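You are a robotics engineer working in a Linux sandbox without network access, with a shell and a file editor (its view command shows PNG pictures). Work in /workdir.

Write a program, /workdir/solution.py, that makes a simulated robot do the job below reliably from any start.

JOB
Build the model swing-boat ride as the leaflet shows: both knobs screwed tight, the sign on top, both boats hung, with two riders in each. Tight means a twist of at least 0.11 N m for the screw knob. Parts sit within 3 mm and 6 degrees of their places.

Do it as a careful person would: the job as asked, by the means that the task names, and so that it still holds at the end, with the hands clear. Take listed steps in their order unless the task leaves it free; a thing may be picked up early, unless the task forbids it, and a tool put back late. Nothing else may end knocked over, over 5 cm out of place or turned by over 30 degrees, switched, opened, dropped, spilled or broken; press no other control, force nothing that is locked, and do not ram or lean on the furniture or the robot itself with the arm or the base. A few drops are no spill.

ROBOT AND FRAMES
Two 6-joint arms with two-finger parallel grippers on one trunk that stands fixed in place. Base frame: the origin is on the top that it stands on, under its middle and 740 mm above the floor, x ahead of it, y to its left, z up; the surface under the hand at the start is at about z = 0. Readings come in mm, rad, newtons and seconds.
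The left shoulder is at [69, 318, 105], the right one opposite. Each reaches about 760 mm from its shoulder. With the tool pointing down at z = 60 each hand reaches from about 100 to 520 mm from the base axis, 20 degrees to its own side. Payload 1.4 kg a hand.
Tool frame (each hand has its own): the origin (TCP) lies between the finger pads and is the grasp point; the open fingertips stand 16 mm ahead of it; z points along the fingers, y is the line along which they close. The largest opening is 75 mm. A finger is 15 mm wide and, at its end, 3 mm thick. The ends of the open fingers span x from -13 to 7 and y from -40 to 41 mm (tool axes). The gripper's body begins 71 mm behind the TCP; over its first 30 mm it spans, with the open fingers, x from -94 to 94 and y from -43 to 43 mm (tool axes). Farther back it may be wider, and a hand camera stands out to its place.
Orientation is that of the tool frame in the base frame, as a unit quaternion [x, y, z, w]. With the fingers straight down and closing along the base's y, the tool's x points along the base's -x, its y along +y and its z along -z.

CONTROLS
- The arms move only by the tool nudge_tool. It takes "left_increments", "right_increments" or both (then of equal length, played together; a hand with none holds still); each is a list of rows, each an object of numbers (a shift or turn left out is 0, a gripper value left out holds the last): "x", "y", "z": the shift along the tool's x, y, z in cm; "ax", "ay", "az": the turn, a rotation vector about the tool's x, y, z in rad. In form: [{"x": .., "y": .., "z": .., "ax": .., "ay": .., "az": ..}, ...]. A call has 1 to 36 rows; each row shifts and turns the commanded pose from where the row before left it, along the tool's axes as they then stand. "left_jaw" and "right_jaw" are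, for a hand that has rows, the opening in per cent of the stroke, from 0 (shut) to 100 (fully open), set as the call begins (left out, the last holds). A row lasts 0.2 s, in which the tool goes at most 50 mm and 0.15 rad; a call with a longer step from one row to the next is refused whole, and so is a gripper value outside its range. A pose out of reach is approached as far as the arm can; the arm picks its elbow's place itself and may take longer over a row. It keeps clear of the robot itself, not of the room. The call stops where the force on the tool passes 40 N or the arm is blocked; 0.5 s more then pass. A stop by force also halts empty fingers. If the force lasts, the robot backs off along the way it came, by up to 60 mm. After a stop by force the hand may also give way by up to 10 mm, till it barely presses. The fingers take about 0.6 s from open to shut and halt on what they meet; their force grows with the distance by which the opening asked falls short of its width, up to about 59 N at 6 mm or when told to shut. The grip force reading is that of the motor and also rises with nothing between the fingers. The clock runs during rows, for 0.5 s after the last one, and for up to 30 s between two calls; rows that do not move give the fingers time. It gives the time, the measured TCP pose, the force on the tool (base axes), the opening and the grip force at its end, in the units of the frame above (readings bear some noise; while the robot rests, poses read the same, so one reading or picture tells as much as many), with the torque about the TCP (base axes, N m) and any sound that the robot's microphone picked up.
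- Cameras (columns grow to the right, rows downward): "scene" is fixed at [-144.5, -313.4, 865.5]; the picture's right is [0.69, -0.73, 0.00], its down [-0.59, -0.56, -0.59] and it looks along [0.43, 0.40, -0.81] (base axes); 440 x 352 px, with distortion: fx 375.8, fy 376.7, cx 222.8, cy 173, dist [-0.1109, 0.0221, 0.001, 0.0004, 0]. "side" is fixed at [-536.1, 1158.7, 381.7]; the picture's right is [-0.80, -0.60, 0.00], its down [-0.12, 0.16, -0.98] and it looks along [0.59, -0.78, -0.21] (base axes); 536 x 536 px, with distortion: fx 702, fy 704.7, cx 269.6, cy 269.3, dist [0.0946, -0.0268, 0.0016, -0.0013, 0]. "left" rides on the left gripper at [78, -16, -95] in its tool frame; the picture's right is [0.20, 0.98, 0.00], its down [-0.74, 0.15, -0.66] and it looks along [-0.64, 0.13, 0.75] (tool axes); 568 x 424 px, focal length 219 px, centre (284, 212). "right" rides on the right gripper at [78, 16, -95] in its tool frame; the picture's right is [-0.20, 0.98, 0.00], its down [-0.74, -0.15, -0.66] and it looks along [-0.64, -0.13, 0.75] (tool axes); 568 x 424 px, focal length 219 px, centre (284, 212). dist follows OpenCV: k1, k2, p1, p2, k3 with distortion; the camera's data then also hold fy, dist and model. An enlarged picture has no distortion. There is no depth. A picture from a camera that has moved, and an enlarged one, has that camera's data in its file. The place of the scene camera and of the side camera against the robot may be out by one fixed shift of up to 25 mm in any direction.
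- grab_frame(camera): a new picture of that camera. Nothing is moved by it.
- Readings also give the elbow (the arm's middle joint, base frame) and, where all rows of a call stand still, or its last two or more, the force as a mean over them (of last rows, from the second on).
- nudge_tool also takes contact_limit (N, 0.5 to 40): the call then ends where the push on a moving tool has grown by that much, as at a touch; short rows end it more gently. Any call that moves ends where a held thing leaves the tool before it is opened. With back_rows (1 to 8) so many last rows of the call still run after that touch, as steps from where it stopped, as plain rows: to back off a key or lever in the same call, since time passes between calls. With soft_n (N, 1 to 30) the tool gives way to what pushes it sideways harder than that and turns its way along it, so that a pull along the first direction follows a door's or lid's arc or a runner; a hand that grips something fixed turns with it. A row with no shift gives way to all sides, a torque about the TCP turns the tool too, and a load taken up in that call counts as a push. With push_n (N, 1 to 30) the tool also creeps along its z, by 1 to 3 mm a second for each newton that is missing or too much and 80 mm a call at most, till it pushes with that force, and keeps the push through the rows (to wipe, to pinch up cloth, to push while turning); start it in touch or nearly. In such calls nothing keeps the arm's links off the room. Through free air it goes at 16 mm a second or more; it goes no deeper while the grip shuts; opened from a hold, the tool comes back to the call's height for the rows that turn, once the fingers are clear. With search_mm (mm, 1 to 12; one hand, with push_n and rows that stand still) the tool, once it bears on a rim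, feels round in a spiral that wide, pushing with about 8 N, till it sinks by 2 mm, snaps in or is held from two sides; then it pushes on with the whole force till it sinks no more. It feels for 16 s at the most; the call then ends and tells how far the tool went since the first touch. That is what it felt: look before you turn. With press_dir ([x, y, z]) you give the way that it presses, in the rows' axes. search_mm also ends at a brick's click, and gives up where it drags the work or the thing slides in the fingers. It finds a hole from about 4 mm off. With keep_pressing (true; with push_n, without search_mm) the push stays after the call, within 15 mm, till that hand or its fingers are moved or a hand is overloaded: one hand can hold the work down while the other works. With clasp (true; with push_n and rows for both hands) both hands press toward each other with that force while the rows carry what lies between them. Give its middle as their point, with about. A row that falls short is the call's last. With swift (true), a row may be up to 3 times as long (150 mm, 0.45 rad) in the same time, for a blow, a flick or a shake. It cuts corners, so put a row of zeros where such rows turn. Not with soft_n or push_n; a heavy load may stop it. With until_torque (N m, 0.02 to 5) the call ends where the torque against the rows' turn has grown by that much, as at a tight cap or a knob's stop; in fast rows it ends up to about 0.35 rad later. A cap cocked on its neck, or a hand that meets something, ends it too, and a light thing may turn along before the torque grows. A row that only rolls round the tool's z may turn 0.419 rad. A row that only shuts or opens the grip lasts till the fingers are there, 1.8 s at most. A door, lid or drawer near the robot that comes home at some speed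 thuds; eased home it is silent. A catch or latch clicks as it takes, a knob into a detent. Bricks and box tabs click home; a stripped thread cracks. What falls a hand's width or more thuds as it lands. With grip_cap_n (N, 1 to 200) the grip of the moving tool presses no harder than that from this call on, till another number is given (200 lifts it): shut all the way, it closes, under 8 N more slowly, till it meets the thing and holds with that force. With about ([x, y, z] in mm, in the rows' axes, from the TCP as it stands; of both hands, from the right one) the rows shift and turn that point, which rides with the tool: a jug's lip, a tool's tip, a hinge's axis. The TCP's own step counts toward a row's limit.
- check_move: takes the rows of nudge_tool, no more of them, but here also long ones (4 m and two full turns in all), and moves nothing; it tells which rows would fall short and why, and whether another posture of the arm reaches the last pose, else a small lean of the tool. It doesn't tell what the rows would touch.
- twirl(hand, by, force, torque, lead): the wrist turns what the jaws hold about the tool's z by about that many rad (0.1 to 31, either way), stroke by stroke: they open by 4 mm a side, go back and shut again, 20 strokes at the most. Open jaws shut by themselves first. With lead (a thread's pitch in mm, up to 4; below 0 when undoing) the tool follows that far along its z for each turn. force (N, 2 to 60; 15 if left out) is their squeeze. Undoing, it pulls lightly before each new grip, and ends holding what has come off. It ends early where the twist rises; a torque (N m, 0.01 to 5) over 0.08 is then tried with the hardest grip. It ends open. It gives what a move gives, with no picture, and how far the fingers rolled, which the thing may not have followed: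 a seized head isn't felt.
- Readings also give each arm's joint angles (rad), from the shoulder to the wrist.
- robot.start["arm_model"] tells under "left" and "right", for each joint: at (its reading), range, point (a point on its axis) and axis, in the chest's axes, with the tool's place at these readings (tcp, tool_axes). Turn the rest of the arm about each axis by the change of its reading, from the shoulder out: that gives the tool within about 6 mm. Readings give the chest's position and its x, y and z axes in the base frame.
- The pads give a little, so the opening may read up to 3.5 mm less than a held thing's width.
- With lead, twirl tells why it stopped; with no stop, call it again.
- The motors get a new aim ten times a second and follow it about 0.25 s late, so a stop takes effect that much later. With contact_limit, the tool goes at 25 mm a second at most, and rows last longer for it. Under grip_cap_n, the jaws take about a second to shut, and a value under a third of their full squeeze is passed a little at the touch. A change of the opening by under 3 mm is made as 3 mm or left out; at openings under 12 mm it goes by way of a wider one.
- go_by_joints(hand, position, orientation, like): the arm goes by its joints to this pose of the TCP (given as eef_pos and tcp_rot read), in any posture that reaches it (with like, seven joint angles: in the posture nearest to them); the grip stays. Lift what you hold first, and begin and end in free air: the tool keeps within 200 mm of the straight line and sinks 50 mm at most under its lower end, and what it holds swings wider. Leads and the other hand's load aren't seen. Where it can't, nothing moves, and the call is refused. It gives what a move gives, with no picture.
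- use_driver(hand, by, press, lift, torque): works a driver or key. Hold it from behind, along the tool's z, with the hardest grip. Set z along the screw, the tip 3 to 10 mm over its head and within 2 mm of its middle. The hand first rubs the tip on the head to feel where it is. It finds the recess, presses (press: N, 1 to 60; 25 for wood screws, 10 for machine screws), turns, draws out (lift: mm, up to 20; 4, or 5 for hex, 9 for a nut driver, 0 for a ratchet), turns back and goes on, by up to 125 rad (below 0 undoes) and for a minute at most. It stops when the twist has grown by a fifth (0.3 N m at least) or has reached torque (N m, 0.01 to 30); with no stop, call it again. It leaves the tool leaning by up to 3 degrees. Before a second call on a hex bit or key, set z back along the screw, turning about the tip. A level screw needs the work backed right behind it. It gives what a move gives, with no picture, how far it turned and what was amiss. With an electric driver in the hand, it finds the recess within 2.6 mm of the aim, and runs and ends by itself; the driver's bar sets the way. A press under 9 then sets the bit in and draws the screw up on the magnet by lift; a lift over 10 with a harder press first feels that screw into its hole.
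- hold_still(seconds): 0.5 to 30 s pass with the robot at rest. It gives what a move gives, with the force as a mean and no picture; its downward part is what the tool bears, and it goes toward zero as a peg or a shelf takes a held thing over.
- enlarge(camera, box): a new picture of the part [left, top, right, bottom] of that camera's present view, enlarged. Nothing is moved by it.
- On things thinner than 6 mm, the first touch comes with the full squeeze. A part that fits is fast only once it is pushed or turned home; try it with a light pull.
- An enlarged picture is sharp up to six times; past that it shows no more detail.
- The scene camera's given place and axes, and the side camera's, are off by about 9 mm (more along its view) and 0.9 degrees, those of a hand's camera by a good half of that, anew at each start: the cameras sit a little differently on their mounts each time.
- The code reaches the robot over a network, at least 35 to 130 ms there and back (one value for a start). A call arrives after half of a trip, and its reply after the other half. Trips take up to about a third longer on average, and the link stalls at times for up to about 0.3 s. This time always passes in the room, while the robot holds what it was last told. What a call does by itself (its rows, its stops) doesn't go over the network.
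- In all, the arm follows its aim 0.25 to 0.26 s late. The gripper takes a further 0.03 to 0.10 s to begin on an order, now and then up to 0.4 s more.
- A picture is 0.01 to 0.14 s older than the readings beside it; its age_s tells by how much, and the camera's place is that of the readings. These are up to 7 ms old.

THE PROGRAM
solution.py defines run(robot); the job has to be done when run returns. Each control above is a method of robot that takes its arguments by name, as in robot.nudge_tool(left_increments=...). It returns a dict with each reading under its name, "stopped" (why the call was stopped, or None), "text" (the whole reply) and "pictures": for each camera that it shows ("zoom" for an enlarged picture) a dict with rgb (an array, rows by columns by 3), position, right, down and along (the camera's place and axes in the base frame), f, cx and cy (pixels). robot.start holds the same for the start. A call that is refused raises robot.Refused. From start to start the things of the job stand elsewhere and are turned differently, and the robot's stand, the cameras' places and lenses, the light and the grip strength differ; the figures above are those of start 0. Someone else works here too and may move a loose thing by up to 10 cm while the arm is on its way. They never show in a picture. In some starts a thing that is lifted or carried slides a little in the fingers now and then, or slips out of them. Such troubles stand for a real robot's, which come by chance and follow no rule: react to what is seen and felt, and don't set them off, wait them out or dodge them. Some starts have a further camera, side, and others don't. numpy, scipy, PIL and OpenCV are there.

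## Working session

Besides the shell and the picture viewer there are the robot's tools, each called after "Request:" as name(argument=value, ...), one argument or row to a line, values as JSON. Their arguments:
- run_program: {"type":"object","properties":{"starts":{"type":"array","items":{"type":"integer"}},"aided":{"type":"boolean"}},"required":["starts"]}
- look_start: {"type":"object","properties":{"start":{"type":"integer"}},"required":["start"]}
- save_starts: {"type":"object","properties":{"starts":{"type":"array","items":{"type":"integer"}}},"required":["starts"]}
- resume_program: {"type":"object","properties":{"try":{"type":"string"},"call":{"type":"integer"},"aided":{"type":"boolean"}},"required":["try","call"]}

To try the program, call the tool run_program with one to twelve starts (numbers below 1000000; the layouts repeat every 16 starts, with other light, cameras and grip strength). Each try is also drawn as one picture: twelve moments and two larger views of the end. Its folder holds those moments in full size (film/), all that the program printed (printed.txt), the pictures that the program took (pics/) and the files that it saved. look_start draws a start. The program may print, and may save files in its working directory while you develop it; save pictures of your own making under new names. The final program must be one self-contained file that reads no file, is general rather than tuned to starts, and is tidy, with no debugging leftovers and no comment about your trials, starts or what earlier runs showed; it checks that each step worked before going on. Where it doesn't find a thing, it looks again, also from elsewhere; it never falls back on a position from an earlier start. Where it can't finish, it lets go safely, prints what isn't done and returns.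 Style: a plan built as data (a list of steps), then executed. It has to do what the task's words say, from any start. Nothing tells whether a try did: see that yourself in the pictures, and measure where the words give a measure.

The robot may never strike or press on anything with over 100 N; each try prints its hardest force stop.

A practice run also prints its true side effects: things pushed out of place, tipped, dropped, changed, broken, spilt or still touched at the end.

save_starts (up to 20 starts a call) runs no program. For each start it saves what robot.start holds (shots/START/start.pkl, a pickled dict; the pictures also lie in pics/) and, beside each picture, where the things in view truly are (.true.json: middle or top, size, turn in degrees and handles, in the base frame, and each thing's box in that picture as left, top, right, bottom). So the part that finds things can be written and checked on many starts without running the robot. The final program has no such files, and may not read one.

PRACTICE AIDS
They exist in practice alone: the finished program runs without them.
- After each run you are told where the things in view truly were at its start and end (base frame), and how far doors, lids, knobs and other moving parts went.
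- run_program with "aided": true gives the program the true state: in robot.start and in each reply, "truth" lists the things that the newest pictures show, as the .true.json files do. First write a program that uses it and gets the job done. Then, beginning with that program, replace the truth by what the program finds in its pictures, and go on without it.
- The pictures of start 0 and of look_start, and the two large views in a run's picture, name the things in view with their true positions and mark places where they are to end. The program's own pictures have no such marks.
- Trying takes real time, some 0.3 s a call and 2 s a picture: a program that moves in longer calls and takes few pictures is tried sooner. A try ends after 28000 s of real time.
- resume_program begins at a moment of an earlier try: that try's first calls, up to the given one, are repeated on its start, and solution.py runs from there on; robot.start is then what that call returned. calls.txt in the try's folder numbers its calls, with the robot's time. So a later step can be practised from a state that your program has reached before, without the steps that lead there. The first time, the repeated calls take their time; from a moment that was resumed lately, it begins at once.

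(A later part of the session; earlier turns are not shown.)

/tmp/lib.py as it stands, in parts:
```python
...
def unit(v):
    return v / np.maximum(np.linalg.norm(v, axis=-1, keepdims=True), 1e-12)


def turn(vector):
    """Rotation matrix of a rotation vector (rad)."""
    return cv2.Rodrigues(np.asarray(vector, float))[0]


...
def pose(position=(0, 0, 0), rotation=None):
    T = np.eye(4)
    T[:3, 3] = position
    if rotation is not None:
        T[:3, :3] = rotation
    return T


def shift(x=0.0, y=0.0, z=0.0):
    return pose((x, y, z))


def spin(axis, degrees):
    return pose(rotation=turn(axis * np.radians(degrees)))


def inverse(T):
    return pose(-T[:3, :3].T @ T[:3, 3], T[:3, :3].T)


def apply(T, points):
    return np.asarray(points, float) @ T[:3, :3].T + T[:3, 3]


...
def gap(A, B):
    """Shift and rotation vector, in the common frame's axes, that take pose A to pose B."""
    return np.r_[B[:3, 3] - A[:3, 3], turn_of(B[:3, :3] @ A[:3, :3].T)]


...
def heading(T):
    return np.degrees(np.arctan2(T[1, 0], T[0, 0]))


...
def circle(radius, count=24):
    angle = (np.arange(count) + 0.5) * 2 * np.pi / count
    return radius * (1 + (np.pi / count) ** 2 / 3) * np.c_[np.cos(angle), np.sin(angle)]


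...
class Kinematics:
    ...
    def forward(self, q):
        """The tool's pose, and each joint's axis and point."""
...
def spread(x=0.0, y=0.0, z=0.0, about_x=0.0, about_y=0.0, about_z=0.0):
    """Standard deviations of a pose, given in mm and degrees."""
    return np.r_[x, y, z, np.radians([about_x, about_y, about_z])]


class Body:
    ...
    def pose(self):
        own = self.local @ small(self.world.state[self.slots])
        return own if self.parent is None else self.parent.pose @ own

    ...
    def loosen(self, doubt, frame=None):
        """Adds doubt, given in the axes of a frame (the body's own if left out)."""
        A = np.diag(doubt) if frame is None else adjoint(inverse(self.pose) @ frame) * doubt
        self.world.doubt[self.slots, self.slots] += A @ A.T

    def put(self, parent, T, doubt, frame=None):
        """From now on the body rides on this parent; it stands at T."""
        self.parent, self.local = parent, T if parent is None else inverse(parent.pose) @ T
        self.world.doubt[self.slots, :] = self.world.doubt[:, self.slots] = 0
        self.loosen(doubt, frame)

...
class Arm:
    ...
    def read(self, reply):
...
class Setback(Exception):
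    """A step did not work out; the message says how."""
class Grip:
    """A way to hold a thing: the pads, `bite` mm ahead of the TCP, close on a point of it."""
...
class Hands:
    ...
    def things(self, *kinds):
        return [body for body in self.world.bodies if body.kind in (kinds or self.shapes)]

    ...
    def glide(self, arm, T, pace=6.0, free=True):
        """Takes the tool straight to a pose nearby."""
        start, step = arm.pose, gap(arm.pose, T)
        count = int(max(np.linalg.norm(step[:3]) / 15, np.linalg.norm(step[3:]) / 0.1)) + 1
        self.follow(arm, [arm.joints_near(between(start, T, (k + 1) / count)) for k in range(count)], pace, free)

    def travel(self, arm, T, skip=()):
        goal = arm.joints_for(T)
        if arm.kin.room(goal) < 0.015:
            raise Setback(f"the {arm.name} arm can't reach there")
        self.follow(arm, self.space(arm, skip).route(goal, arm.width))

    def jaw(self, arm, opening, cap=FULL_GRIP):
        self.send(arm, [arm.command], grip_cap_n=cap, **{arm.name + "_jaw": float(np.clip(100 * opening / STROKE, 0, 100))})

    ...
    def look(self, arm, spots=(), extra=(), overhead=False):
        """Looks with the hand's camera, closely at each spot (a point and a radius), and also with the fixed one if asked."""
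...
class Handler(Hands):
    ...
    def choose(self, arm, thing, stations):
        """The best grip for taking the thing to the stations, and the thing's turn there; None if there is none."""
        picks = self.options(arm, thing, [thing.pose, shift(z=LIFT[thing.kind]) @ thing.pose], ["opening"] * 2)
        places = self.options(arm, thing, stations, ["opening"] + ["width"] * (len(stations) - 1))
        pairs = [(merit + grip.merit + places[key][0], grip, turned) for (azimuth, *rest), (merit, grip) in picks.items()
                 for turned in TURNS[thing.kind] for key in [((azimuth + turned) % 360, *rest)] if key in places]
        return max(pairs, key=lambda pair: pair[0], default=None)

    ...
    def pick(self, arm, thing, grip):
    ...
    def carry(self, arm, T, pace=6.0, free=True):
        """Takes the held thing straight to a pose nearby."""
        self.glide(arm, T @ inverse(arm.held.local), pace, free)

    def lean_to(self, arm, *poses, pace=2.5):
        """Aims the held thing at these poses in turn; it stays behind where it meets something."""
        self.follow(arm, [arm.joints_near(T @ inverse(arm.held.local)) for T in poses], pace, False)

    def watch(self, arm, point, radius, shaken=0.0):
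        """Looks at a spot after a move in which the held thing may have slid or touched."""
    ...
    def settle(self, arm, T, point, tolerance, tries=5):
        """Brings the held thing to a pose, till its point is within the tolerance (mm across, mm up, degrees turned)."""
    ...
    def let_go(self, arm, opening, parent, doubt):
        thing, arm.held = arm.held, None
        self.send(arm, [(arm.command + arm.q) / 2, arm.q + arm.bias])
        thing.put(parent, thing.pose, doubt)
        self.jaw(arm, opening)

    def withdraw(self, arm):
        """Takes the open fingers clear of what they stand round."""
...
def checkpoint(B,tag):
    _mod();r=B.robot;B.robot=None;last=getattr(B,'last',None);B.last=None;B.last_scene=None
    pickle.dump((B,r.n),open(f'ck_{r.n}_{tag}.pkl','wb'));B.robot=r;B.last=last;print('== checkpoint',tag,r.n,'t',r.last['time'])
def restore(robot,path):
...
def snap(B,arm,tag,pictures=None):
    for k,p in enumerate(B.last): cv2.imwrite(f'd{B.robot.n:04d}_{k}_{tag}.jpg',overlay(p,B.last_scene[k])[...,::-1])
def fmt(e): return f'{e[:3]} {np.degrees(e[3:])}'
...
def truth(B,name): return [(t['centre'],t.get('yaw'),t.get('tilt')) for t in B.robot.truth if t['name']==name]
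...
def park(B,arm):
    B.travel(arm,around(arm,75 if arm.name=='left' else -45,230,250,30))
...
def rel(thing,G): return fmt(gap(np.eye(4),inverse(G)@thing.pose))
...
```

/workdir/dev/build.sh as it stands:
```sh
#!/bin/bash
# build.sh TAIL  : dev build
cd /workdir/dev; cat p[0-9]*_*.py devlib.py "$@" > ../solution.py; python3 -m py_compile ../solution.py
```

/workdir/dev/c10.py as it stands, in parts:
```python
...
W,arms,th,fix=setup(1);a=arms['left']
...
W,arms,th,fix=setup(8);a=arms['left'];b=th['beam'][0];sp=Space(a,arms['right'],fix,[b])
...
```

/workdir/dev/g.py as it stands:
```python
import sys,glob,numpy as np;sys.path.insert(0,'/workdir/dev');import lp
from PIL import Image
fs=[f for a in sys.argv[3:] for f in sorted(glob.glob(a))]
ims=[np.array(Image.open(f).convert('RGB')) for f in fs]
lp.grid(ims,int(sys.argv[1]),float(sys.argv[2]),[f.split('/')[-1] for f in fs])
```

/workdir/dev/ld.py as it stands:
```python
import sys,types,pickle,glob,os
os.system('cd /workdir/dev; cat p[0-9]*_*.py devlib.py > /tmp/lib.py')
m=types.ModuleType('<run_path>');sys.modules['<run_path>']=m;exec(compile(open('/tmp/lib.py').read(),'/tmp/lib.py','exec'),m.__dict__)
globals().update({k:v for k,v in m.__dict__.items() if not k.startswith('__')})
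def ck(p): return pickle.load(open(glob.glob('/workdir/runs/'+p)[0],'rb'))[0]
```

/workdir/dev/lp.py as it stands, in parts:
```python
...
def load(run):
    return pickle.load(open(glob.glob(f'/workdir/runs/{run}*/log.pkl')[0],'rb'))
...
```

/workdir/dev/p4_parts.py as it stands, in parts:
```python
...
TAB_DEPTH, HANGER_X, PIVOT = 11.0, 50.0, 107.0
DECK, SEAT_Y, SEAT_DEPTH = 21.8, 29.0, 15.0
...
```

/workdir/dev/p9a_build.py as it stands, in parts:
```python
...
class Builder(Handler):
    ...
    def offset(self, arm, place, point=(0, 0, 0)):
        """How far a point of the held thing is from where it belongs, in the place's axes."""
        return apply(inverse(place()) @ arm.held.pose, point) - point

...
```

Request:
resume_program(
  try="034_start0",
  call=710,
  aided=true,
)

```text
start 0: the program ran to its end; ended at 1237 s after 140 calls; force stops 0; side effects: ride rider is still touched; picture: runs/035_start0/film.png
truly, at the start (base frame, mm): ride base middle [338.0, 174.0, 11.0], turned -79.0 degrees; a-frame middle [374.0, 496.0, 91.0], turned -100.0 degrees; a-frame middle [357.0, 398.0, 91.0], turned -100.0 degrees; cross beam middle [187.0, 499.0, 34.0], turned -100.0 degrees; swing boat middle [389.0, -34.0, 88.0], turned -85.0 degrees; swing boat middle [398.0, -134.0, 88.0], turned -85.0 degrees; rider doll middle [218.0, -35.0, 39.0], turned -85.0 degrees; rider doll middle [223.0, -90.0, 39.0], turned -85.0 degrees; rider doll middle [228.0, -145.0, 39.0], turned -85.0 degrees; rider doll middle [234.0, -199.0, 39.0], turned -85.0 degrees; ride sign middle [291.0, -114.0, 33.0], turned -85.0 degrees; screw knob middle [261.0, 516.0, 34.0], turned -100.0 degrees; screw knob middle [244.0, 418.0, 34.0], turned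 -100.0 degrees; frame board middle [295.0, 480.0, 14.0], turned -100.0 degrees; boat board middle [326.0, -111.0, 10.0], turned -85.0 degrees
truly, at the end (base frame, mm): ride base middle [324.0, 168.0, 11.0], turned -62.0 degrees; a-frame middle [277.0, 257.0, 93.0], turned 117.0 degrees; a-frame middle [369.0, 79.0, 93.0], turned 118.0 degrees; cross beam middle [323.0, 167.0, 163.0], turned 118.0 degrees; swing boat middle [346.0, 122.0, 124.0], turned -62.0 degrees; swing boat middle [300.0, 211.0, 124.0], turned -62.0 degrees; rider doll middle [375.0, 134.0, 105.0], turned -49.0 degrees; rider doll middle [223.0, -90.0, 39.0], turned -85.0 degrees; rider doll middle [228.0, -145.0, 39.0], turned -85.0 degrees; rider doll middle [234.0, -199.0, 39.0], turned -85.0 degrees; ride sign middle [324.0, 167.0, 182.0], turned -60.0 degrees; screw knob middle [261.0, 516.0, 34.0], turned -100.0 degrees; screw knob middle [277.0, 257.0, 183.0], turned 162.0 degrees; swing-boat ride leaflet middle [614.0, 174.0, 133.0], turned -91.0 degrees; boat board middle [326.0, -111.0, 10.0], turned -85.0 degrees; frame board middle [295.0, 480.0, 14.0], turned -100.0 degrees
1.2145453061382303 80 0 10
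board:1.00 base:0.32 frame:0.91 frame:0.00 beam:0.27 boat:0.36 boat:0.69 rider:0.67 rider:0.77 rider:0.78 rider:0.84 16.3 [-1.17  0.2   0.78] [-0.12 -1.17 -0.24]
== checkpoint rider0 729 t 1085.2
18 [-0.87  0.5 ] [ 1.  -0.4  1.4] [ 9.8  2.1 -2.7] [ 8.9 -1.5 -6.9] [ 8.4 -0.9 -8. ] ([347.0, 122.0, 124.0], -63.0, 1) ([374.0, 134.0, 89.0], -48.0, 3)
18 [-0.87  0.5 ] [1.4 0.1 2.7] [ 8.7 -0.3 -2.5] [ 7.5 -1.4 -6.4] [ 8.3 -1.  -7.4] ([347.0, 122.0, 124.0], -63.0, 1) ([375.0, 134.0, 89.0], -48.0, 3)
18 [-0.87  0.5 ] [ 0.9 -0.3  1.6] [ 8.5 -0.9 -1.7] [ 9.7 -0.1 -7. ] [ 8.8 -1.8 -7.5] ([347.0, 122.0, 124.0], -62.0, 1) ([374.0, 135.0, 89.0], -48.0, 3)
10 [-0.87  0.5 ] [ 6.3 -0.2  2.6] [ 8.1  1.  -3.1] [ 8.7  0.4 -7.6] [ 9.  -1.1 -8.1] ([347.0, 122.0, 124.0], -62.0, 1) ([372.0, 135.0, 89.0], -49.0, 3)
10 [-0.87  0.5 ] [ 6.2 -0.   2.2] [ 8.8  1.9 -2.4] [ 7.4 -0.4 -6.7] [ 8.7 -1.5 -7.3] ([346.0, 122.0, 124.0], -63.0, 1) ([372.0, 133.0, 90.0], -49.0, 3)
10 [-0.87  0.5 ] [6.1 0.3 1.8] [ 7.4  1.  -2.8] [ 8.5 -0.8 -4.8] [ 8.7 -1.5 -5.2] ([346.0, 122.0, 124.0], -62.0, 1) ([372.0, 134.0, 92.0], -49.0, 3)
0 [ 0.87 -0.5 ] [ 8.8 -0.5  2.7] [ 9.8 -4.6 -2.2] [ 8.6 -1.1 -1.1] ([345.0, 121.0, 123.0], -62.0, 4) ([366.0, 134.0, 96.0], -49.0, 3)
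0 [1. 0.] [8.3 0.1 2.5] [ 9.1 -0.3 -1.2] [ 8.7 -0.4 -1.4] ([347.0, 122.0, 123.0], -62.0, 1) ([370.0, 134.0, 97.0], -49.0, 2)
0 [1. 0.] [8.7 0.3 1.5] [ 9.5  2.2 -5.9] [ 9.5  2.4 -6.2] ([346.0, 122.0, 124.0], -62.0, 1) ([372.0, 135.0, 92.0], -49.0, 2)
```

```bash
cd /workdir/runs/035_start0; python3 ../../dev/g.py 4 0.7 $(ls d*_[12]_*.jpg | head -20)
```

```text
(no output)
```

View /tmp/m.png

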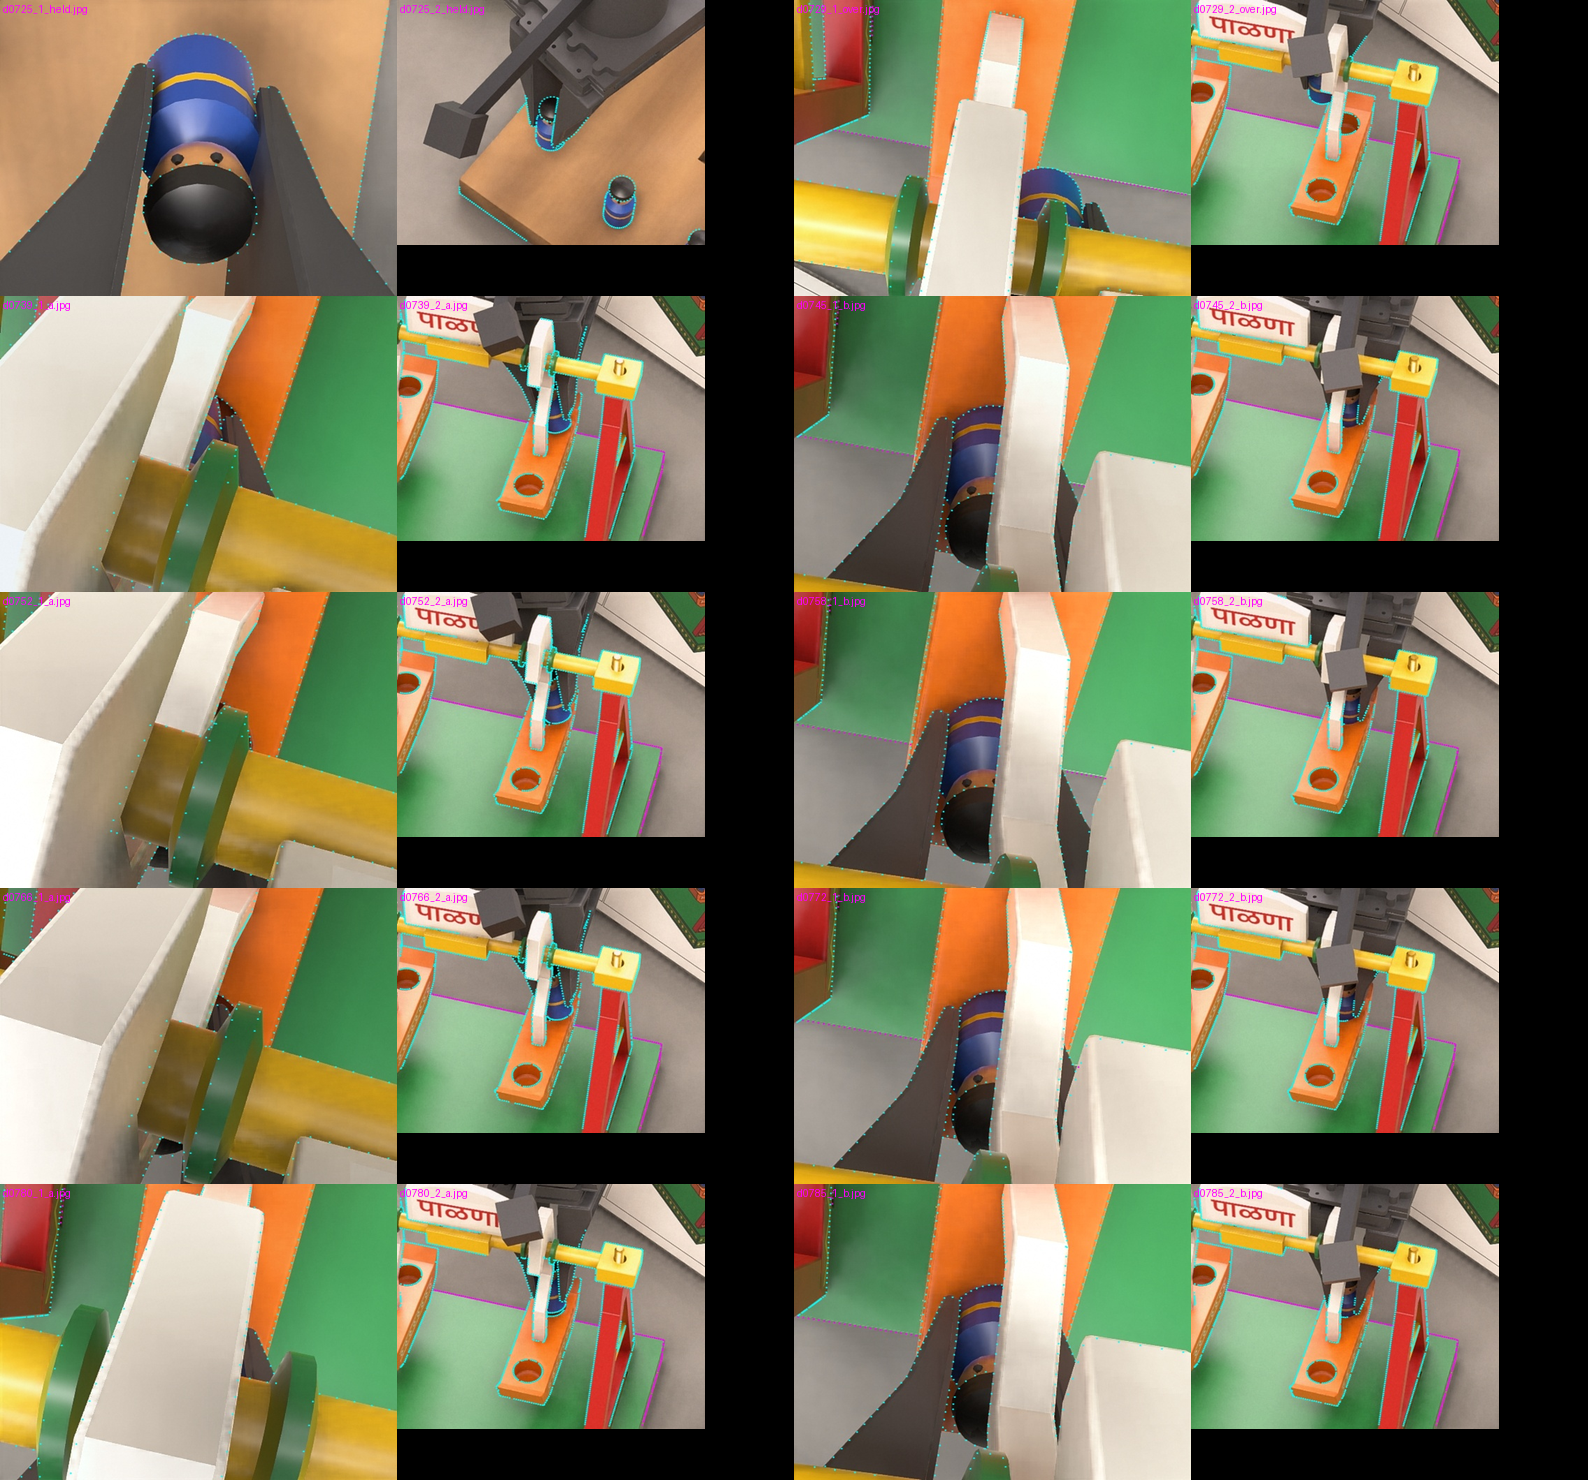

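```bash
cd /workdir/dev; cat >> p9a_build.py <<'E'

    def swung(self, boat, amount=1.0):
        boat.loosen(spread(0.3, 0.1, 0.1, 3, 0.7, 1) * amount, boat.pose @ shift(z=PIVOT))

    def seat_rider(self, arm, place, boat):
        """Slips the tilted rider's low edge into the seat and sets it upright; the hanging boat follows."""
        def at(ahead, height, part=1.0, way=None):
            u = best if way is None else way
            leaning = turn(np.cross(Z, u) * np.radians(12 * part))
            return place() @ pose(ahead * u + (SEAT_DEPTH + height) * Z, leaning) @ shift(*-8.8 * u)

        def worth(way):
            poses = [at(*spot, way=way) @ inverse(arm.held.local) for spot in ((4, 5), (10, -3.5))]
            merit = space.merit(poses, [arm.width] * 2, 0.5)
            return -np.inf if merit is None else merit

        space = self.space(arm, [arm.held])
        best = max((unit(np.r_[way, 0]) for way in circle(1, 12)), key=worth)
        for _ in range(8):
            self.carry(arm, at(4.5, 5), 10)
            self.swung(boat)
            self.watch(arm, apply(place(), SEAT_DEPTH * Z), 30)
            self.settle(arm, at(4.5, 2.2), 8.8 * best, (0.6, 0.8, 5), 6)
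            self.lean_to(arm, at(5, -1), at(10, -3.5), pace=1.5)
            self.lean_to(arm, at(10, -4.5, 0.5), at(9.5, -7, 0), pace=1.5)
            self.swung(boat, 2)
            self.watch(arm, apply(place(), SEAT_DEPTH * Z), 30, 0.3)
            off = self.offset(arm, place)
            print(rel(arm.held,place()))
            if off[2] < SEAT_DEPTH - 3.8 and np.linalg.norm(off[:2]) < 3.5:
                return
            self.glide(arm, shift(z=SEAT_DEPTH - off[2] + 5) @ arm.pose, 3, False)
        raise Setback("the rider does not go into its seat")
E
cat > x14.py <<'E'
def run(robot):
    B=restore(robot,'/workdir/runs/035_start0/ck_729_rider0.pkl')
    L=B.arms[0];base=B.things('base')[0]
    for k,(bi,e) in enumerate(((0,1),(0,-1),(1,-1),(1,1))):
        bt=B.things('boat')[bi];rd=B.things('rider')[k];G=bt.pose@shift(0,e*29,DECK)
        if k:
            m,g,tn=B.choose(L,rd,[G@shift(z=-6),G@shift(z=14)]);print(m,g.azimuth,g.tilt,tn)
            m=B.pick(L,rd,g)
            B.travel(L,G@shift(z=16)@spin(Z,tn)@inverse(rd.local));B.swung(bt);B.watch(L,G[:3,3],40);snap(B,L,'over')
        else: tn=heading(inverse(G)@rd.pose)
        place=lambda:bt.pose@shift(0,e*29,DECK-SEAT_DEPTH)@spin(Z,tn)
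        B.seat_rider(L,place,bt)
        B.let_go(L,27,bt,spread(1,1,1,1,1,1));B.withdraw(L)
        rd.put(bt,place(),spread(.5,.5,3,1,1,0))
        for j in range(3):
            B.swung(bt,2);m=B.watch(L,G[:3,3],60);print(rel(rd,place()),rel(bt,base.pose@shift(50-100*bi,0,56)),truth(B,'swing boat')[bi],truth(B,'rider doll')[k],m.get(rd))
        snap(B,L,'done')
    park(B,L);checkpoint(B,'riders')
E
./build.sh x14.py
```

```text
(no output)
```

Request:
resume_program(
  try="035_start0",
  call=729,
  aided=true,
)

```text
start 0: the program crashed; ended at 1123 s after 36 calls; force stops 0; side effects: ride rider is still touched; picture: runs/036_start0/film.png
truly, at the start (base frame, mm): ride base middle [338.0, 174.0, 11.0], turned -79.0 degrees; a-frame middle [374.0, 496.0, 91.0], turned -100.0 degrees; a-frame middle [357.0, 398.0, 91.0], turned -100.0 degrees; cross beam middle [187.0, 499.0, 34.0], turned -100.0 degrees; swing boat middle [389.0, -34.0, 88.0], turned -85.0 degrees; swing boat middle [398.0, -134.0, 88.0], turned -85.0 degrees; rider doll middle [218.0, -35.0, 39.0], turned -85.0 degrees; rider doll middle [223.0, -90.0, 39.0], turned -85.0 degrees; rider doll middle [228.0, -145.0, 39.0], turned -85.0 degrees; rider doll middle [234.0, -199.0, 39.0], turned -85.0 degrees; ride sign middle [291.0, -114.0, 33.0], turned -85.0 degrees; screw knob middle [261.0, 516.0, 34.0], turned -100.0 degrees; screw knob middle [244.0, 418.0, 34.0], turned -100.0 degrees; frame board middle [295.0, 480.0, 14.0], turned -100.0 degrees; boat board middle [326.0, -111.0, 10.0], turned -85.0 degrees
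truly, at the end (base frame, mm): ride base middle [324.0, 168.0, 11.0], turned -62.0 degrees; a-frame middle [277.0, 257.0, 93.0], turned 117.0 degrees; a-frame middle [369.0, 79.0, 93.0], turned 118.0 degrees; cross beam middle [323.0, 167.0, 163.0], turned 118.0 degrees; swing boat middle [346.0, 122.0, 124.0], turned -62.0 degrees; swing boat middle [300.0, 211.0, 124.0], turned -62.0 degrees; rider doll middle [371.0, 135.0, 84.0], turned -49.0 degrees; rider doll middle [222.0, -92.0, 29.0], turned -142.0 degrees; rider doll middle [228.0, -145.0, 39.0], turned -85.0 degrees; rider doll middle [234.0, -199.0, 39.0], turned -85.0 degrees; ride sign middle [324.0, 167.0, 182.0], turned -60.0 degrees; screw knob middle [261.0, 516.0, 34.0], turned -100.0 degrees; screw knob middle [277.0, 257.0, 183.0], turned 162.0 degrees; boat board middle [326.0, -111.0, 10.0], turned -85.0 degrees
[0.65 0.76 8.74] [-1.57 -0.85 -0.24]
[0.43 0.7  3.51] [-0.25 -0.1  -0.  ] [ 1.27 -3.19 -0.29] [-1.56 -0.17  0.05] ([346.0, 122.0, 124.0], -62.0, 2) ([371.0, 135.0, 84.0], -49.0, 2) 0.8571428571428571
[0.5  0.94 3.28] [-0.09 -0.18  0.  ] [ 1.14 -3.17 -0.28] [-1.6  -0.1   0.02] ([346.0, 122.0, 124.0], -62.0, 2) ([371.0, 135.0, 84.0], -49.0, 2) 0.8727272727272727
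[0.5  1.11 3.27] [ 0.16 -0.2   0.  ] [ 1.2  -3.22 -0.31] [-1.63 -0.11  0.02] ([346.0, 122.0, 124.0], -62.0, 2) ([371.0, 135.0, 84.0], -49.0, 2) 0.875
1.591130617987548 130 -5 150
Traceback (most recent call last):
  File "solution.py", line 1239, in run
    m=B.pick(L,rd,g)
  File "solution.py", line 995, in pick
    raise Setback(f"the fingers missed the {thing.kind}")
<run_path>.Setback: the fingers missed the rider
```

```bash
cd /workdir/runs/036_start0; python3 ../../dev/g.py 4 0.7 $(ls d*_[12]_*.jpg | head -20)
```

```text
(no output)
```

View /tmp/m.png

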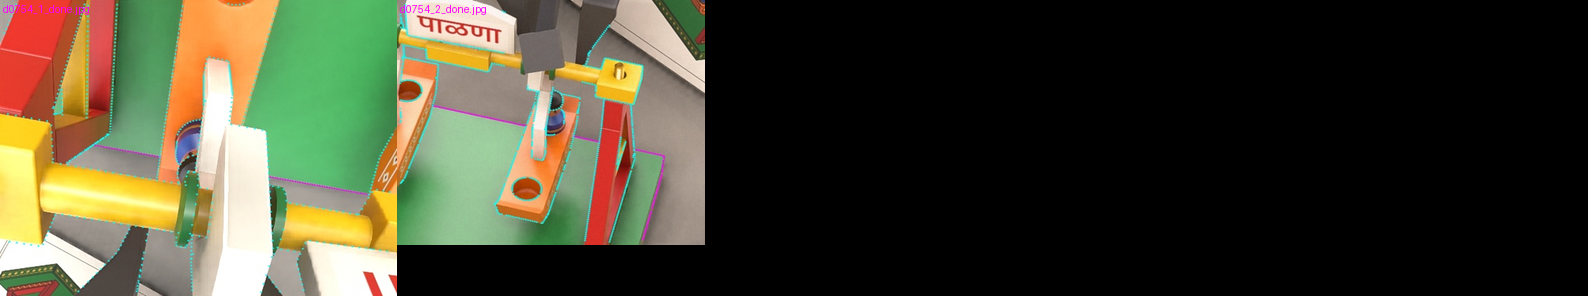

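```bash
cd /workdir/runs/036_start0; tail -14 calls.txt | cut -c1-220; python3 ../../dev/g.py 3 0.8 $(ls pics/*.png | tail -6)
```

```text
752 1109.0 s grab_frame
753 1109.1 s enlarge
754 1109.2 s enlarge
755 1112.6 s nudge_tool
756 1118.1 s nudge_tool
757 1118.1 s grab_frame
758 1118.2 s enlarge
759 1120.1 s nudge_tool
760 1120.2 s grab_frame
761 1120.2 s enlarge
762 1122.1 s nudge_tool
763 1122.2 s grab_frame
764 1122.2 s enlarge
765 1123.3 s nudge_tool
```

View /tmp/m.png

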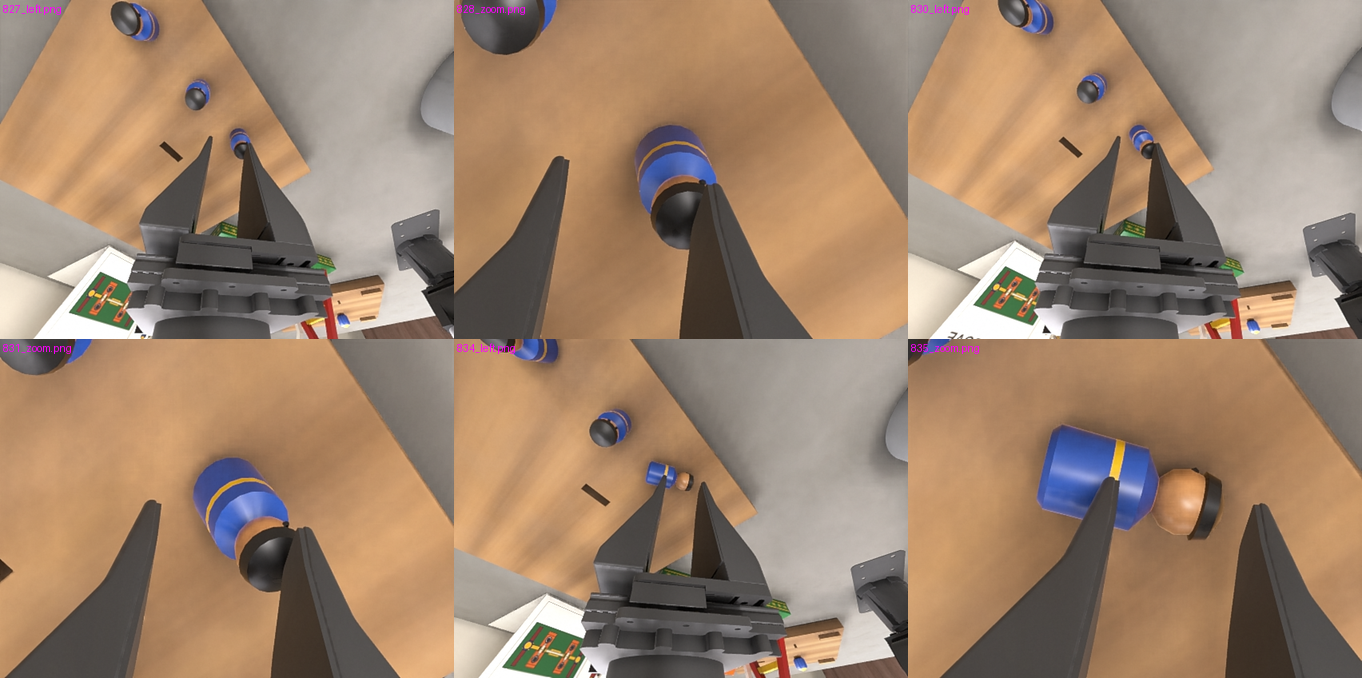

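```bash
cd /workdir/dev; cat > x15.py <<'E'
def run(robot):
    B=restore(robot,'/workdir/runs/034_start0/ck_710_boats.pkl')
    L=B.arms[0];base=B.things('base')[0];rd=B.things('rider')[1];B.jaw(L,40)
    for az,t in((130,-5),(0,20),(180,-10),(90,0),(270,0),(130,-5),(330,30),(200,-10),(160,-5)):
        T=shift(z=65)@rd.pose@Grip((0,0,14),az,t,11,18,27).pose
        try: B.travel(L,T)
        except Setback as e: print(az,e);continue
        a=gap(T,L.pose);P=rd.pose;m=B.look(L,[(rd.pose[:3,3],50)]);b=gap(shift(z=65)@rd.pose@Grip((0,0,14),az,t,11,18,27).pose,L.pose)
        print(az,np.degrees(L.q).round(),'read',fmt(a),'seen',fmt(b),round(m.get(rd,0),2))
    print(np.degrees(B.world.state[L.offsets]),np.degrees(np.sqrt(np.diag(B.world.doubt)[L.offsets])),np.degrees(L.bias),np.degrees(L.band))
E
./build.sh x15.py
```

```text
(no output)
```

Request:
resume_program(
  try="034_start0",
  call=710,
  aided=true,
)

```text
start 0: the program ran to its end; ended at 1096 s after 17 calls; force stops 0; side effects: none; picture: runs/037_start0/film.png
truly, at the start (base frame, mm): ride base middle [338.0, 174.0, 11.0], turned -79.0 degrees; a-frame middle [374.0, 496.0, 91.0], turned -100.0 degrees; a-frame middle [357.0, 398.0, 91.0], turned -100.0 degrees; cross beam middle [187.0, 499.0, 34.0], turned -100.0 degrees; swing boat middle [389.0, -34.0, 88.0], turned -85.0 degrees; swing boat middle [398.0, -134.0, 88.0], turned -85.0 degrees; rider doll middle [218.0, -35.0, 39.0], turned -85.0 degrees; rider doll middle [223.0, -90.0, 39.0], turned -85.0 degrees; rider doll middle [228.0, -145.0, 39.0], turned -85.0 degrees; rider doll middle [234.0, -199.0, 39.0], turned -85.0 degrees; ride sign middle [291.0, -114.0, 33.0], turned -85.0 degrees; screw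 knob middle [261.0, 516.0, 34.0], turned -100.0 degrees; screw knob middle [244.0, 418.0, 34.0], turned -100.0 degrees; frame board middle [295.0, 480.0, 14.0], turned -100.0 degrees; boat board middle [326.0, -111.0, 10.0], turned -85.0 degrees
truly, at the end (base frame, mm): ride base middle [324.0, 168.0, 11.0], turned -62.0 degrees; a-frame middle [277.0, 257.0, 93.0], turned 117.0 degrees; a-frame middle [369.0, 79.0, 93.0], turned 118.0 degrees; cross beam middle [323.0, 167.0, 163.0], turned 118.0 degrees; swing boat middle [347.0, 122.0, 124.0], turned -62.0 degrees; swing boat middle [300.0, 211.0, 124.0], turned -62.0 degrees; rider doll middle [218.0, -35.0, 39.0], turned -85.0 degrees; rider doll middle [223.0, -90.0, 39.0], turned -85.0 degrees; rider doll middle [228.0, -145.0, 39.0], turned -85.0 degrees; rider doll middle [234.0, -199.0, 39.0], turned -85.0 degrees; ride sign middle [324.0, 167.0, 182.0], turned -60.0 degrees; screw knob middle [261.0, 516.0, 34.0], turned -100.0 degrees; screw knob middle [277.0, 257.0, 183.0], turned 162.0 degrees; boat board middle [326.0, -111.0, 10.0], turned -85.0 degrees
130 [ 57.  30.  69.  78.  83. 101.] read [11.54 -3.75  6.67] [-2.83 -1.61 -1.35] seen [11.03 -4.67  6.5 ] [-2.87 -1.52 -1.24] 0.57
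0 [ 64.  26.  76.  61.  82. -18.] read [ 5.47 -3.23 -3.8 ] [ 0.12 -0.31  0.4 ] seen [ 4.51 -4.46 -4.28] [ 0.1  -0.3   0.28] 0.9
180 the left arm can't reach there
90 the left arm can't reach there
270 [  71.   34.   63.   84.   87. -103.] read [ 1.81 -6.96  0.26] [-0.99  1.02  0.57] seen [ 0.7  -8.7   0.19] [-1.23  1.07  0.74] 0.86
130 [ 58.  29.  72.  80.  85. 103.] read [-1.63  6.3  -0.44] [ 0.76 -0.76 -0.55] seen [-2.31  5.4  -0.76] [ 0.71 -0.7  -0.61] 0.61
330 [ 60.  21.  84.  58.  66. -50.] read [2.74 2.48 0.27] [ 0.32 -1.49  0.63] seen [1.82 1.79 0.22] [ 0.38 -1.49  0.58] 0.93
200 the left arm can't reach there
160 the left arm can't reach there
[ 0.18  0.22 -0.   -2.42  0.69 -0.66] [0.1  0.03 0.06 0.05 0.03 0.08] [-2.18 -0.56 -1.56 -0.94 -1.73 -3.5 ] [0.29 0.62 0.62 0.39 0.8  0.24]
```

```bash
cd /workdir/dev; cat > t3.py <<'E'
exec(open('/workdir/dev/ld.py').read())
for p in('024*/ck_219*','025*/ck_288*','025*/ck_310*','028*/ck_515*','030*/ck_533*','033*/ck_620*','034*/ck_710*','035*/ck_729*'):
    B=ck(p);L=B.arms[0];print(p,np.degrees(L.bias),np.degrees(L.command-L.q),np.degrees(L.q).round(), fmt(gap(L.kin.forward(L.q)[0],L.kin.forward(L.command)[0])))
E
python3 t3.py; cat xj.py | head -40; cat c10.py c9.py
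```

```text
024*/ck_219* [ 0.37 -0.1  -0.23 -0.15  0.28  0.54] [ 0.21  0.33 -0.81  0.35 -0.35  0.39] [ -3. -17. 104.  82.  62. -62.] [ 1.03 -1.82  2.8 ] [-0.41  0.03  0.06]
025*/ck_288* [ 0.27  0.   -0.18  0.06  0.27  0.5 ] [ 0.09  0.65 -0.91  0.81 -0.28  0.4 ] [ 20.  -4.  90.  76.  73. -39.] [-0.46 -1.42  1.03] [-0.13  0.76  0.19]
025*/ck_310* [ 0.54 -0.24  0.14 -0.04  0.43  0.77] [ 0.93 -0.72  0.9  -1.03  1.14  1.33] [  2. -21. 106.  74.  70. -36.] [-0.29 -0.99 -1.74] [ 0.58 -0.43  0.66]
028*/ck_515* [-0.03 -0.13 -0.29  0.28 -0.04  0.08] [-0.15  0.17 -0.9   0.91  0.31  0.17] [ 22. -16. 105.  80. 117.  62.] [-0.29  1.66  3.43] [ 0.29 -0.01  0.37]
030*/ck_533* [-0.04 -0.07 -0.51  0.46 -0.12 -0.06] [-0.28  0.81 -0.14 -0.08 -0.52 -0.39] [ 19.  -5.  91.  73.  70. -37.] [ 2.37 -0.67 -2.79] [-0.19  0.55 -0.24]
033*/ck_620* [-1.31  0.98 -2.21  1.71 -0.86 -1.27] [-1.61  1.79 -3.57  2.98 -1.2  -1.9 ] [ 19.  -5.  87.  78.  70. -36.] [3.49 4.71 7.33] [-0.34  0.69 -0.47]
034*/ck_710* [-2.15 -0.82 -0.98 -1.39 -0.75 -3.6 ] [-2.1  -0.33 -1.8  -0.79 -0.37 -3.71] [ 55. -19. 113.  76. 148.  78.] [5.67 4.34 9.39] [0.19 0.12 0.1 ]
035*/ck_729* [-2.01 -0.97 -1.08 -1.37 -0.71 -3.39] [-1.72 -0.27 -0.37 -1.95 -1.25 -3.18] [20. 23. 77. 82. 89. 48.] [11.01  4.92  2.57] [-2.09 -2.09 -1.45]

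import pickle
np.set_printoptions(precision=2,suppress=True,linewidth=200)
class XJ:
    def __init__(s,robot):
        s.r=robot;s.last=robot.start;s.log=[('start',None,robot.start)];s.K={h:Kinematics(robot.start['arm_model'][h],robot.start['chest position']) for h in('left','right')};s.cmd={};s.rec=[]
    def call(s,name,**kw):
        r=getattr(s.r,name)(**kw)
        if 'left_eef_pos' in r: s.last=r
        s.log.append((name,kw,r))
        if r.get('stopped'): print('STOPPED',r['stopped'])
        for k in r:
            if 'reach' in k or 'sound' in k: print(k,r[k])
        return r
    def T(s,h): return pose(s.last[h+'_eef_pos'],Rotation.from_quat(s.last[h+'_tcp_rot']).as_matrix())
    def q(s,h): return s.K[h].solve(s.T(h))
    def sync(s,h,T):
        r=s.call('go_by_joints',hand=h,position=T[:3,3].tolist(),orientation=Rotation.from_matrix(T[:3,:3]).as_quat().tolist());s.cmd[h]=T;return r
    def rows(s,h,Ts,tag=None,**kw):
        rows=[]
        for T in Ts:
            E=inverse(s.cmd[h])@T;rows.append(dict(zip(('x','y','z','ax','ay','az'),np.r_[E[:3,3]/10,turn_of(E)].tolist())));s.cmd[h]=T
        for i in range(0,len(rows),36): r=s.call('nudge_tool',**{h+'_increments':rows[i:i+36]},**kw)
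        s.rec.append((tag,h,s.K[h].solve(s.cmd[h]),s.q(h),np.array(r[h+'_joint angles'])[JOINTS],s.T(h),r[h+'_contact_force'],r[h+'_torque']))
        return r
    def goq(s,h,q,n=None,tag=None,**kw):
        q0=s.K[h].solve(s.cmd[h]);n=n or int(np.abs(q-q0).max()/.05)+1
        return s.rows(h,[s.K[h].forward(q0+(q-q0)*(i+1)/n)[0] for i in range(n)],tag,**kw)
    def go(s,h,T,n=None,tag=None,**kw):
        T0=s.cmd[h];g=gap(T0,T);n=n or int(max(np.linalg.norm(g[:3])/30,np.linalg.norm(g[3:])/.1))+1
        return s.rows(h,[between(T0,T,(i+1)/n) for i in range(n)],tag,**kw)
    def pic(s,c): return s.call('grab_frame',camera=c)['pictures'][c]
    def zoom(s,c,box): return s.call('enlarge',camera=c,box=[int(b) for b in box])['pictures']['zoom']
    def save(s): pickle.dump(s.log,open('log.pkl','wb'));pickle.dump(s.rec,open('rec.pkl','wb'))
__name__='x';exec(open('/workdir/dev/f1.py').read());import re
out,am=pickle.load(open(glob.glob('../runs/009*/chk.pkl')[0],'rb'))
W,arms,th,fix=setup(1);a=arms['left']
bb=lambda a,ra,b,rb:(np.linalg.norm(a[:,None]-b,axis=2)-ra[:,None]-rb)
def f(q):
    c,r=a.balls(q);D=bb(c[-4:],r[-4:],c[:7],r[:7]);return np.r_[np.degrees(q[2]),D[:,:2].min(1),D[:,2:].min(1),bb(c[2:],r[2:],MAST[0],np.full(8,55.)).min()]
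ok=[]
for Q,r in out:
    m=re.search(r'row (\d+)',r['text']);i=int(m.group(1)) if m else 38
    if m and 'body' in r['text']: print(f(Q[i]).round(0))
    ok+=[f(q) for q in Q[max(i-8,0):i-1]]
ok=np.array(ok);print('ok max j3',np.sort(ok[:,0])[-30::3]);print(np.sort(ok[:,1:],0)[[0,5,20,60]].round(0))
W,arms,th,fix=setup(8);a=arms['left'];b=th['beam'][0];sp=Space(a,arms['right'],fix,[b])
for g in grips_for('beam')[::2]:
    q=a.joints_for(b.pose@g.pose);print(g.azimuth,g.tilt,np.degrees(q).round(0),round(sp.arm_room(q)),round(sp.hand_room(b.pose@g.pose,40,10),1))
exec(open('/workdir/dev/off.py').read())
S=kit_shapes()
def run(name,N=14):
    log=lp.load(name);W=World();things=[];st=log[0][2];rng=np.random.default_rng(0)
    arms={h:Arm(W,h,st) for h in('left','right')}
    for t in st['truth']:
        if t['name'] in NAMES:
            k,z=NAMES[t['name']];things.append(Body(W,k,S[k],None,shift(*t['centre'][:2],z)@spin(Z,t['yaw']),spread(1,1,.05,.02,.02,.5)))
    cnt={'left':0,'right':0}
    for n,kw,r in log:
        if 'left_eef_pos' in r:
            for a in arms.values(): a.read(r)
        if n=='grab_frame' and cnt[kw['camera']]<N:
            h=kw['camera'];a=arms[h];cnt[h]+=1;t0=time.time();C0=a.camera.pose
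            doubt,m=W.fit(a.camera,[Picture(r['pictures'][h])],things+(a.fingers if cnt[h]<5 else []));W.absorb(doubt)
            e=gap(C0,a.camera.pose)
            if cnt[h] in(1,2,3,4,6,9,14): print(h,cnt[h],round(time.time()-t0,2),'innov',e[:3],np.degrees(e[3:]),'eye',a.camera.local[:3,3],'match',np.mean(list(m.values())).round(2),[round(m.get(f,0),2) for f in a.fingers])
for n in sys.argv[1:]: run(n)
print([(o[0],o[1],o[3][:3,3]) for o in pickle.load(open('/tmp/c4.pkl','rb'))[::3]])
```

```bash
cd /workdir; python3 dev/g.py 4 0.95 $(for i in $(seq 0 15); do echo shots/$i/pics/000_scene.png; done); python3 - <<'E'
import pickle,numpy as np,json
for i in range(16):
    d=pickle.load(open(f'/workdir/shots/{i}/start.pkl','rb'));p=d['pictures']['scene'];print(i,p['position'],p['along'],p['f'],p['rgb'].shape,list(d['pictures']),d['pictures']['left']['f'],d['pictures']['left']['rgb'].shape)
E
```

```text
0 [-144.5 -313.4  865.5] [ 0.426   0.4039 -0.8096] 375.8 (352, 440, 3) ['scene', 'right', 'left', 'side'] 219.2 (424, 568, 3)
1 [-255.2  845.9  711.8] [ 0.4773 -0.5893 -0.6519] 372.7 (352, 440, 3) ['scene', 'right', 'left', 'side'] 219.2 (424, 568, 3)
2 [551.  551.5 846.5] [-0.3983 -0.4867 -0.7775] 336.9 (352, 440, 3) ['scene', 'right', 'left', 'side'] 219.2 (424, 568, 3)
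3 [ -73.8 -286.6  912.4] [ 0.2796  0.4277 -0.8596] 351.5 (352, 440, 3) ['scene', 'right', 'left', 'side'] 219.2 (424, 568, 3)
4 [-126.  -303.   875.8] [ 0.4093  0.3949 -0.8225] 364.5 (352, 440, 3) ['scene', 'right', 'left', 'side'] 219.2 (424, 568, 3)
5 [ 445.6 1215.6  892.5] [-0.2235 -0.747  -0.6262] 424.0 (352, 440, 3) ['scene', 'right', 'left', 'side'] 219.2 (424, 568, 3)
6 [-262.3 -317.   765.3] [ 0.4911  0.4954 -0.7165] 366.2 (352, 440, 3) ['scene', 'right', 'left', 'side'] 219.2 (424, 568, 3)
7 [223.2 954.1 736.9] [-0.0357 -0.7057 -0.7076] 308.2 (352, 440, 3) ['scene', 'right', 'left', 'side'] 219.2 (424, 568, 3)
8 [ 478.4 -359.1  884.7] [-0.3617  0.5044 -0.784 ] 346.9 (352, 440, 3) ['scene', 'right', 'left', 'side'] 219.2 (424, 568, 3)
9 [602.5 867.8 635.7] [-0.4097 -0.7226 -0.5568] 396.3 (352, 440, 3) ['scene', 'right', 'left', 'side'] 219.2 (424, 568, 3)
10 [-112.5  865.2 1214.9] [ 0.2599 -0.4616 -0.8482] 415.1 (352, 440, 3) ['scene', 'right', 'left', 'side'] 219.2 (424, 568, 3)
11 [ 501.9 1638.4  982.4] [-0.1945 -0.8271 -0.5274] 424.0 (352, 440, 3) ['scene', 'right', 'left', 'side'] 219.2 (424, 568, 3)
12 [-214.8 -466.8  633.4] [ 0.6067  0.563  -0.5613] 422.5 (352, 440, 3) ['scene', 'right', 'left', 'side'] 219.2 (424, 568, 3)
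13 [-355.7 1224.3 1382.1] [ 0.3257 -0.5782 -0.748 ] 424.0 (352, 440, 3) ['scene', 'right', 'left', 'side'] 219.2 (424, 568, 3)
14 [ -94.  -365.4  837.5] [ 0.3136  0.5249 -0.7913] 380.5 (352, 440, 3) ['scene', 'right', 'left', 'side'] 219.2 (424, 568, 3)
15 [-224.8  777.1 1097.5] [ 0.344  -0.5391 -0.7688] 424.0 (352, 440, 3) ['scene', 'right', 'left', 'side'] 219.2 (424, 568, 3)
```

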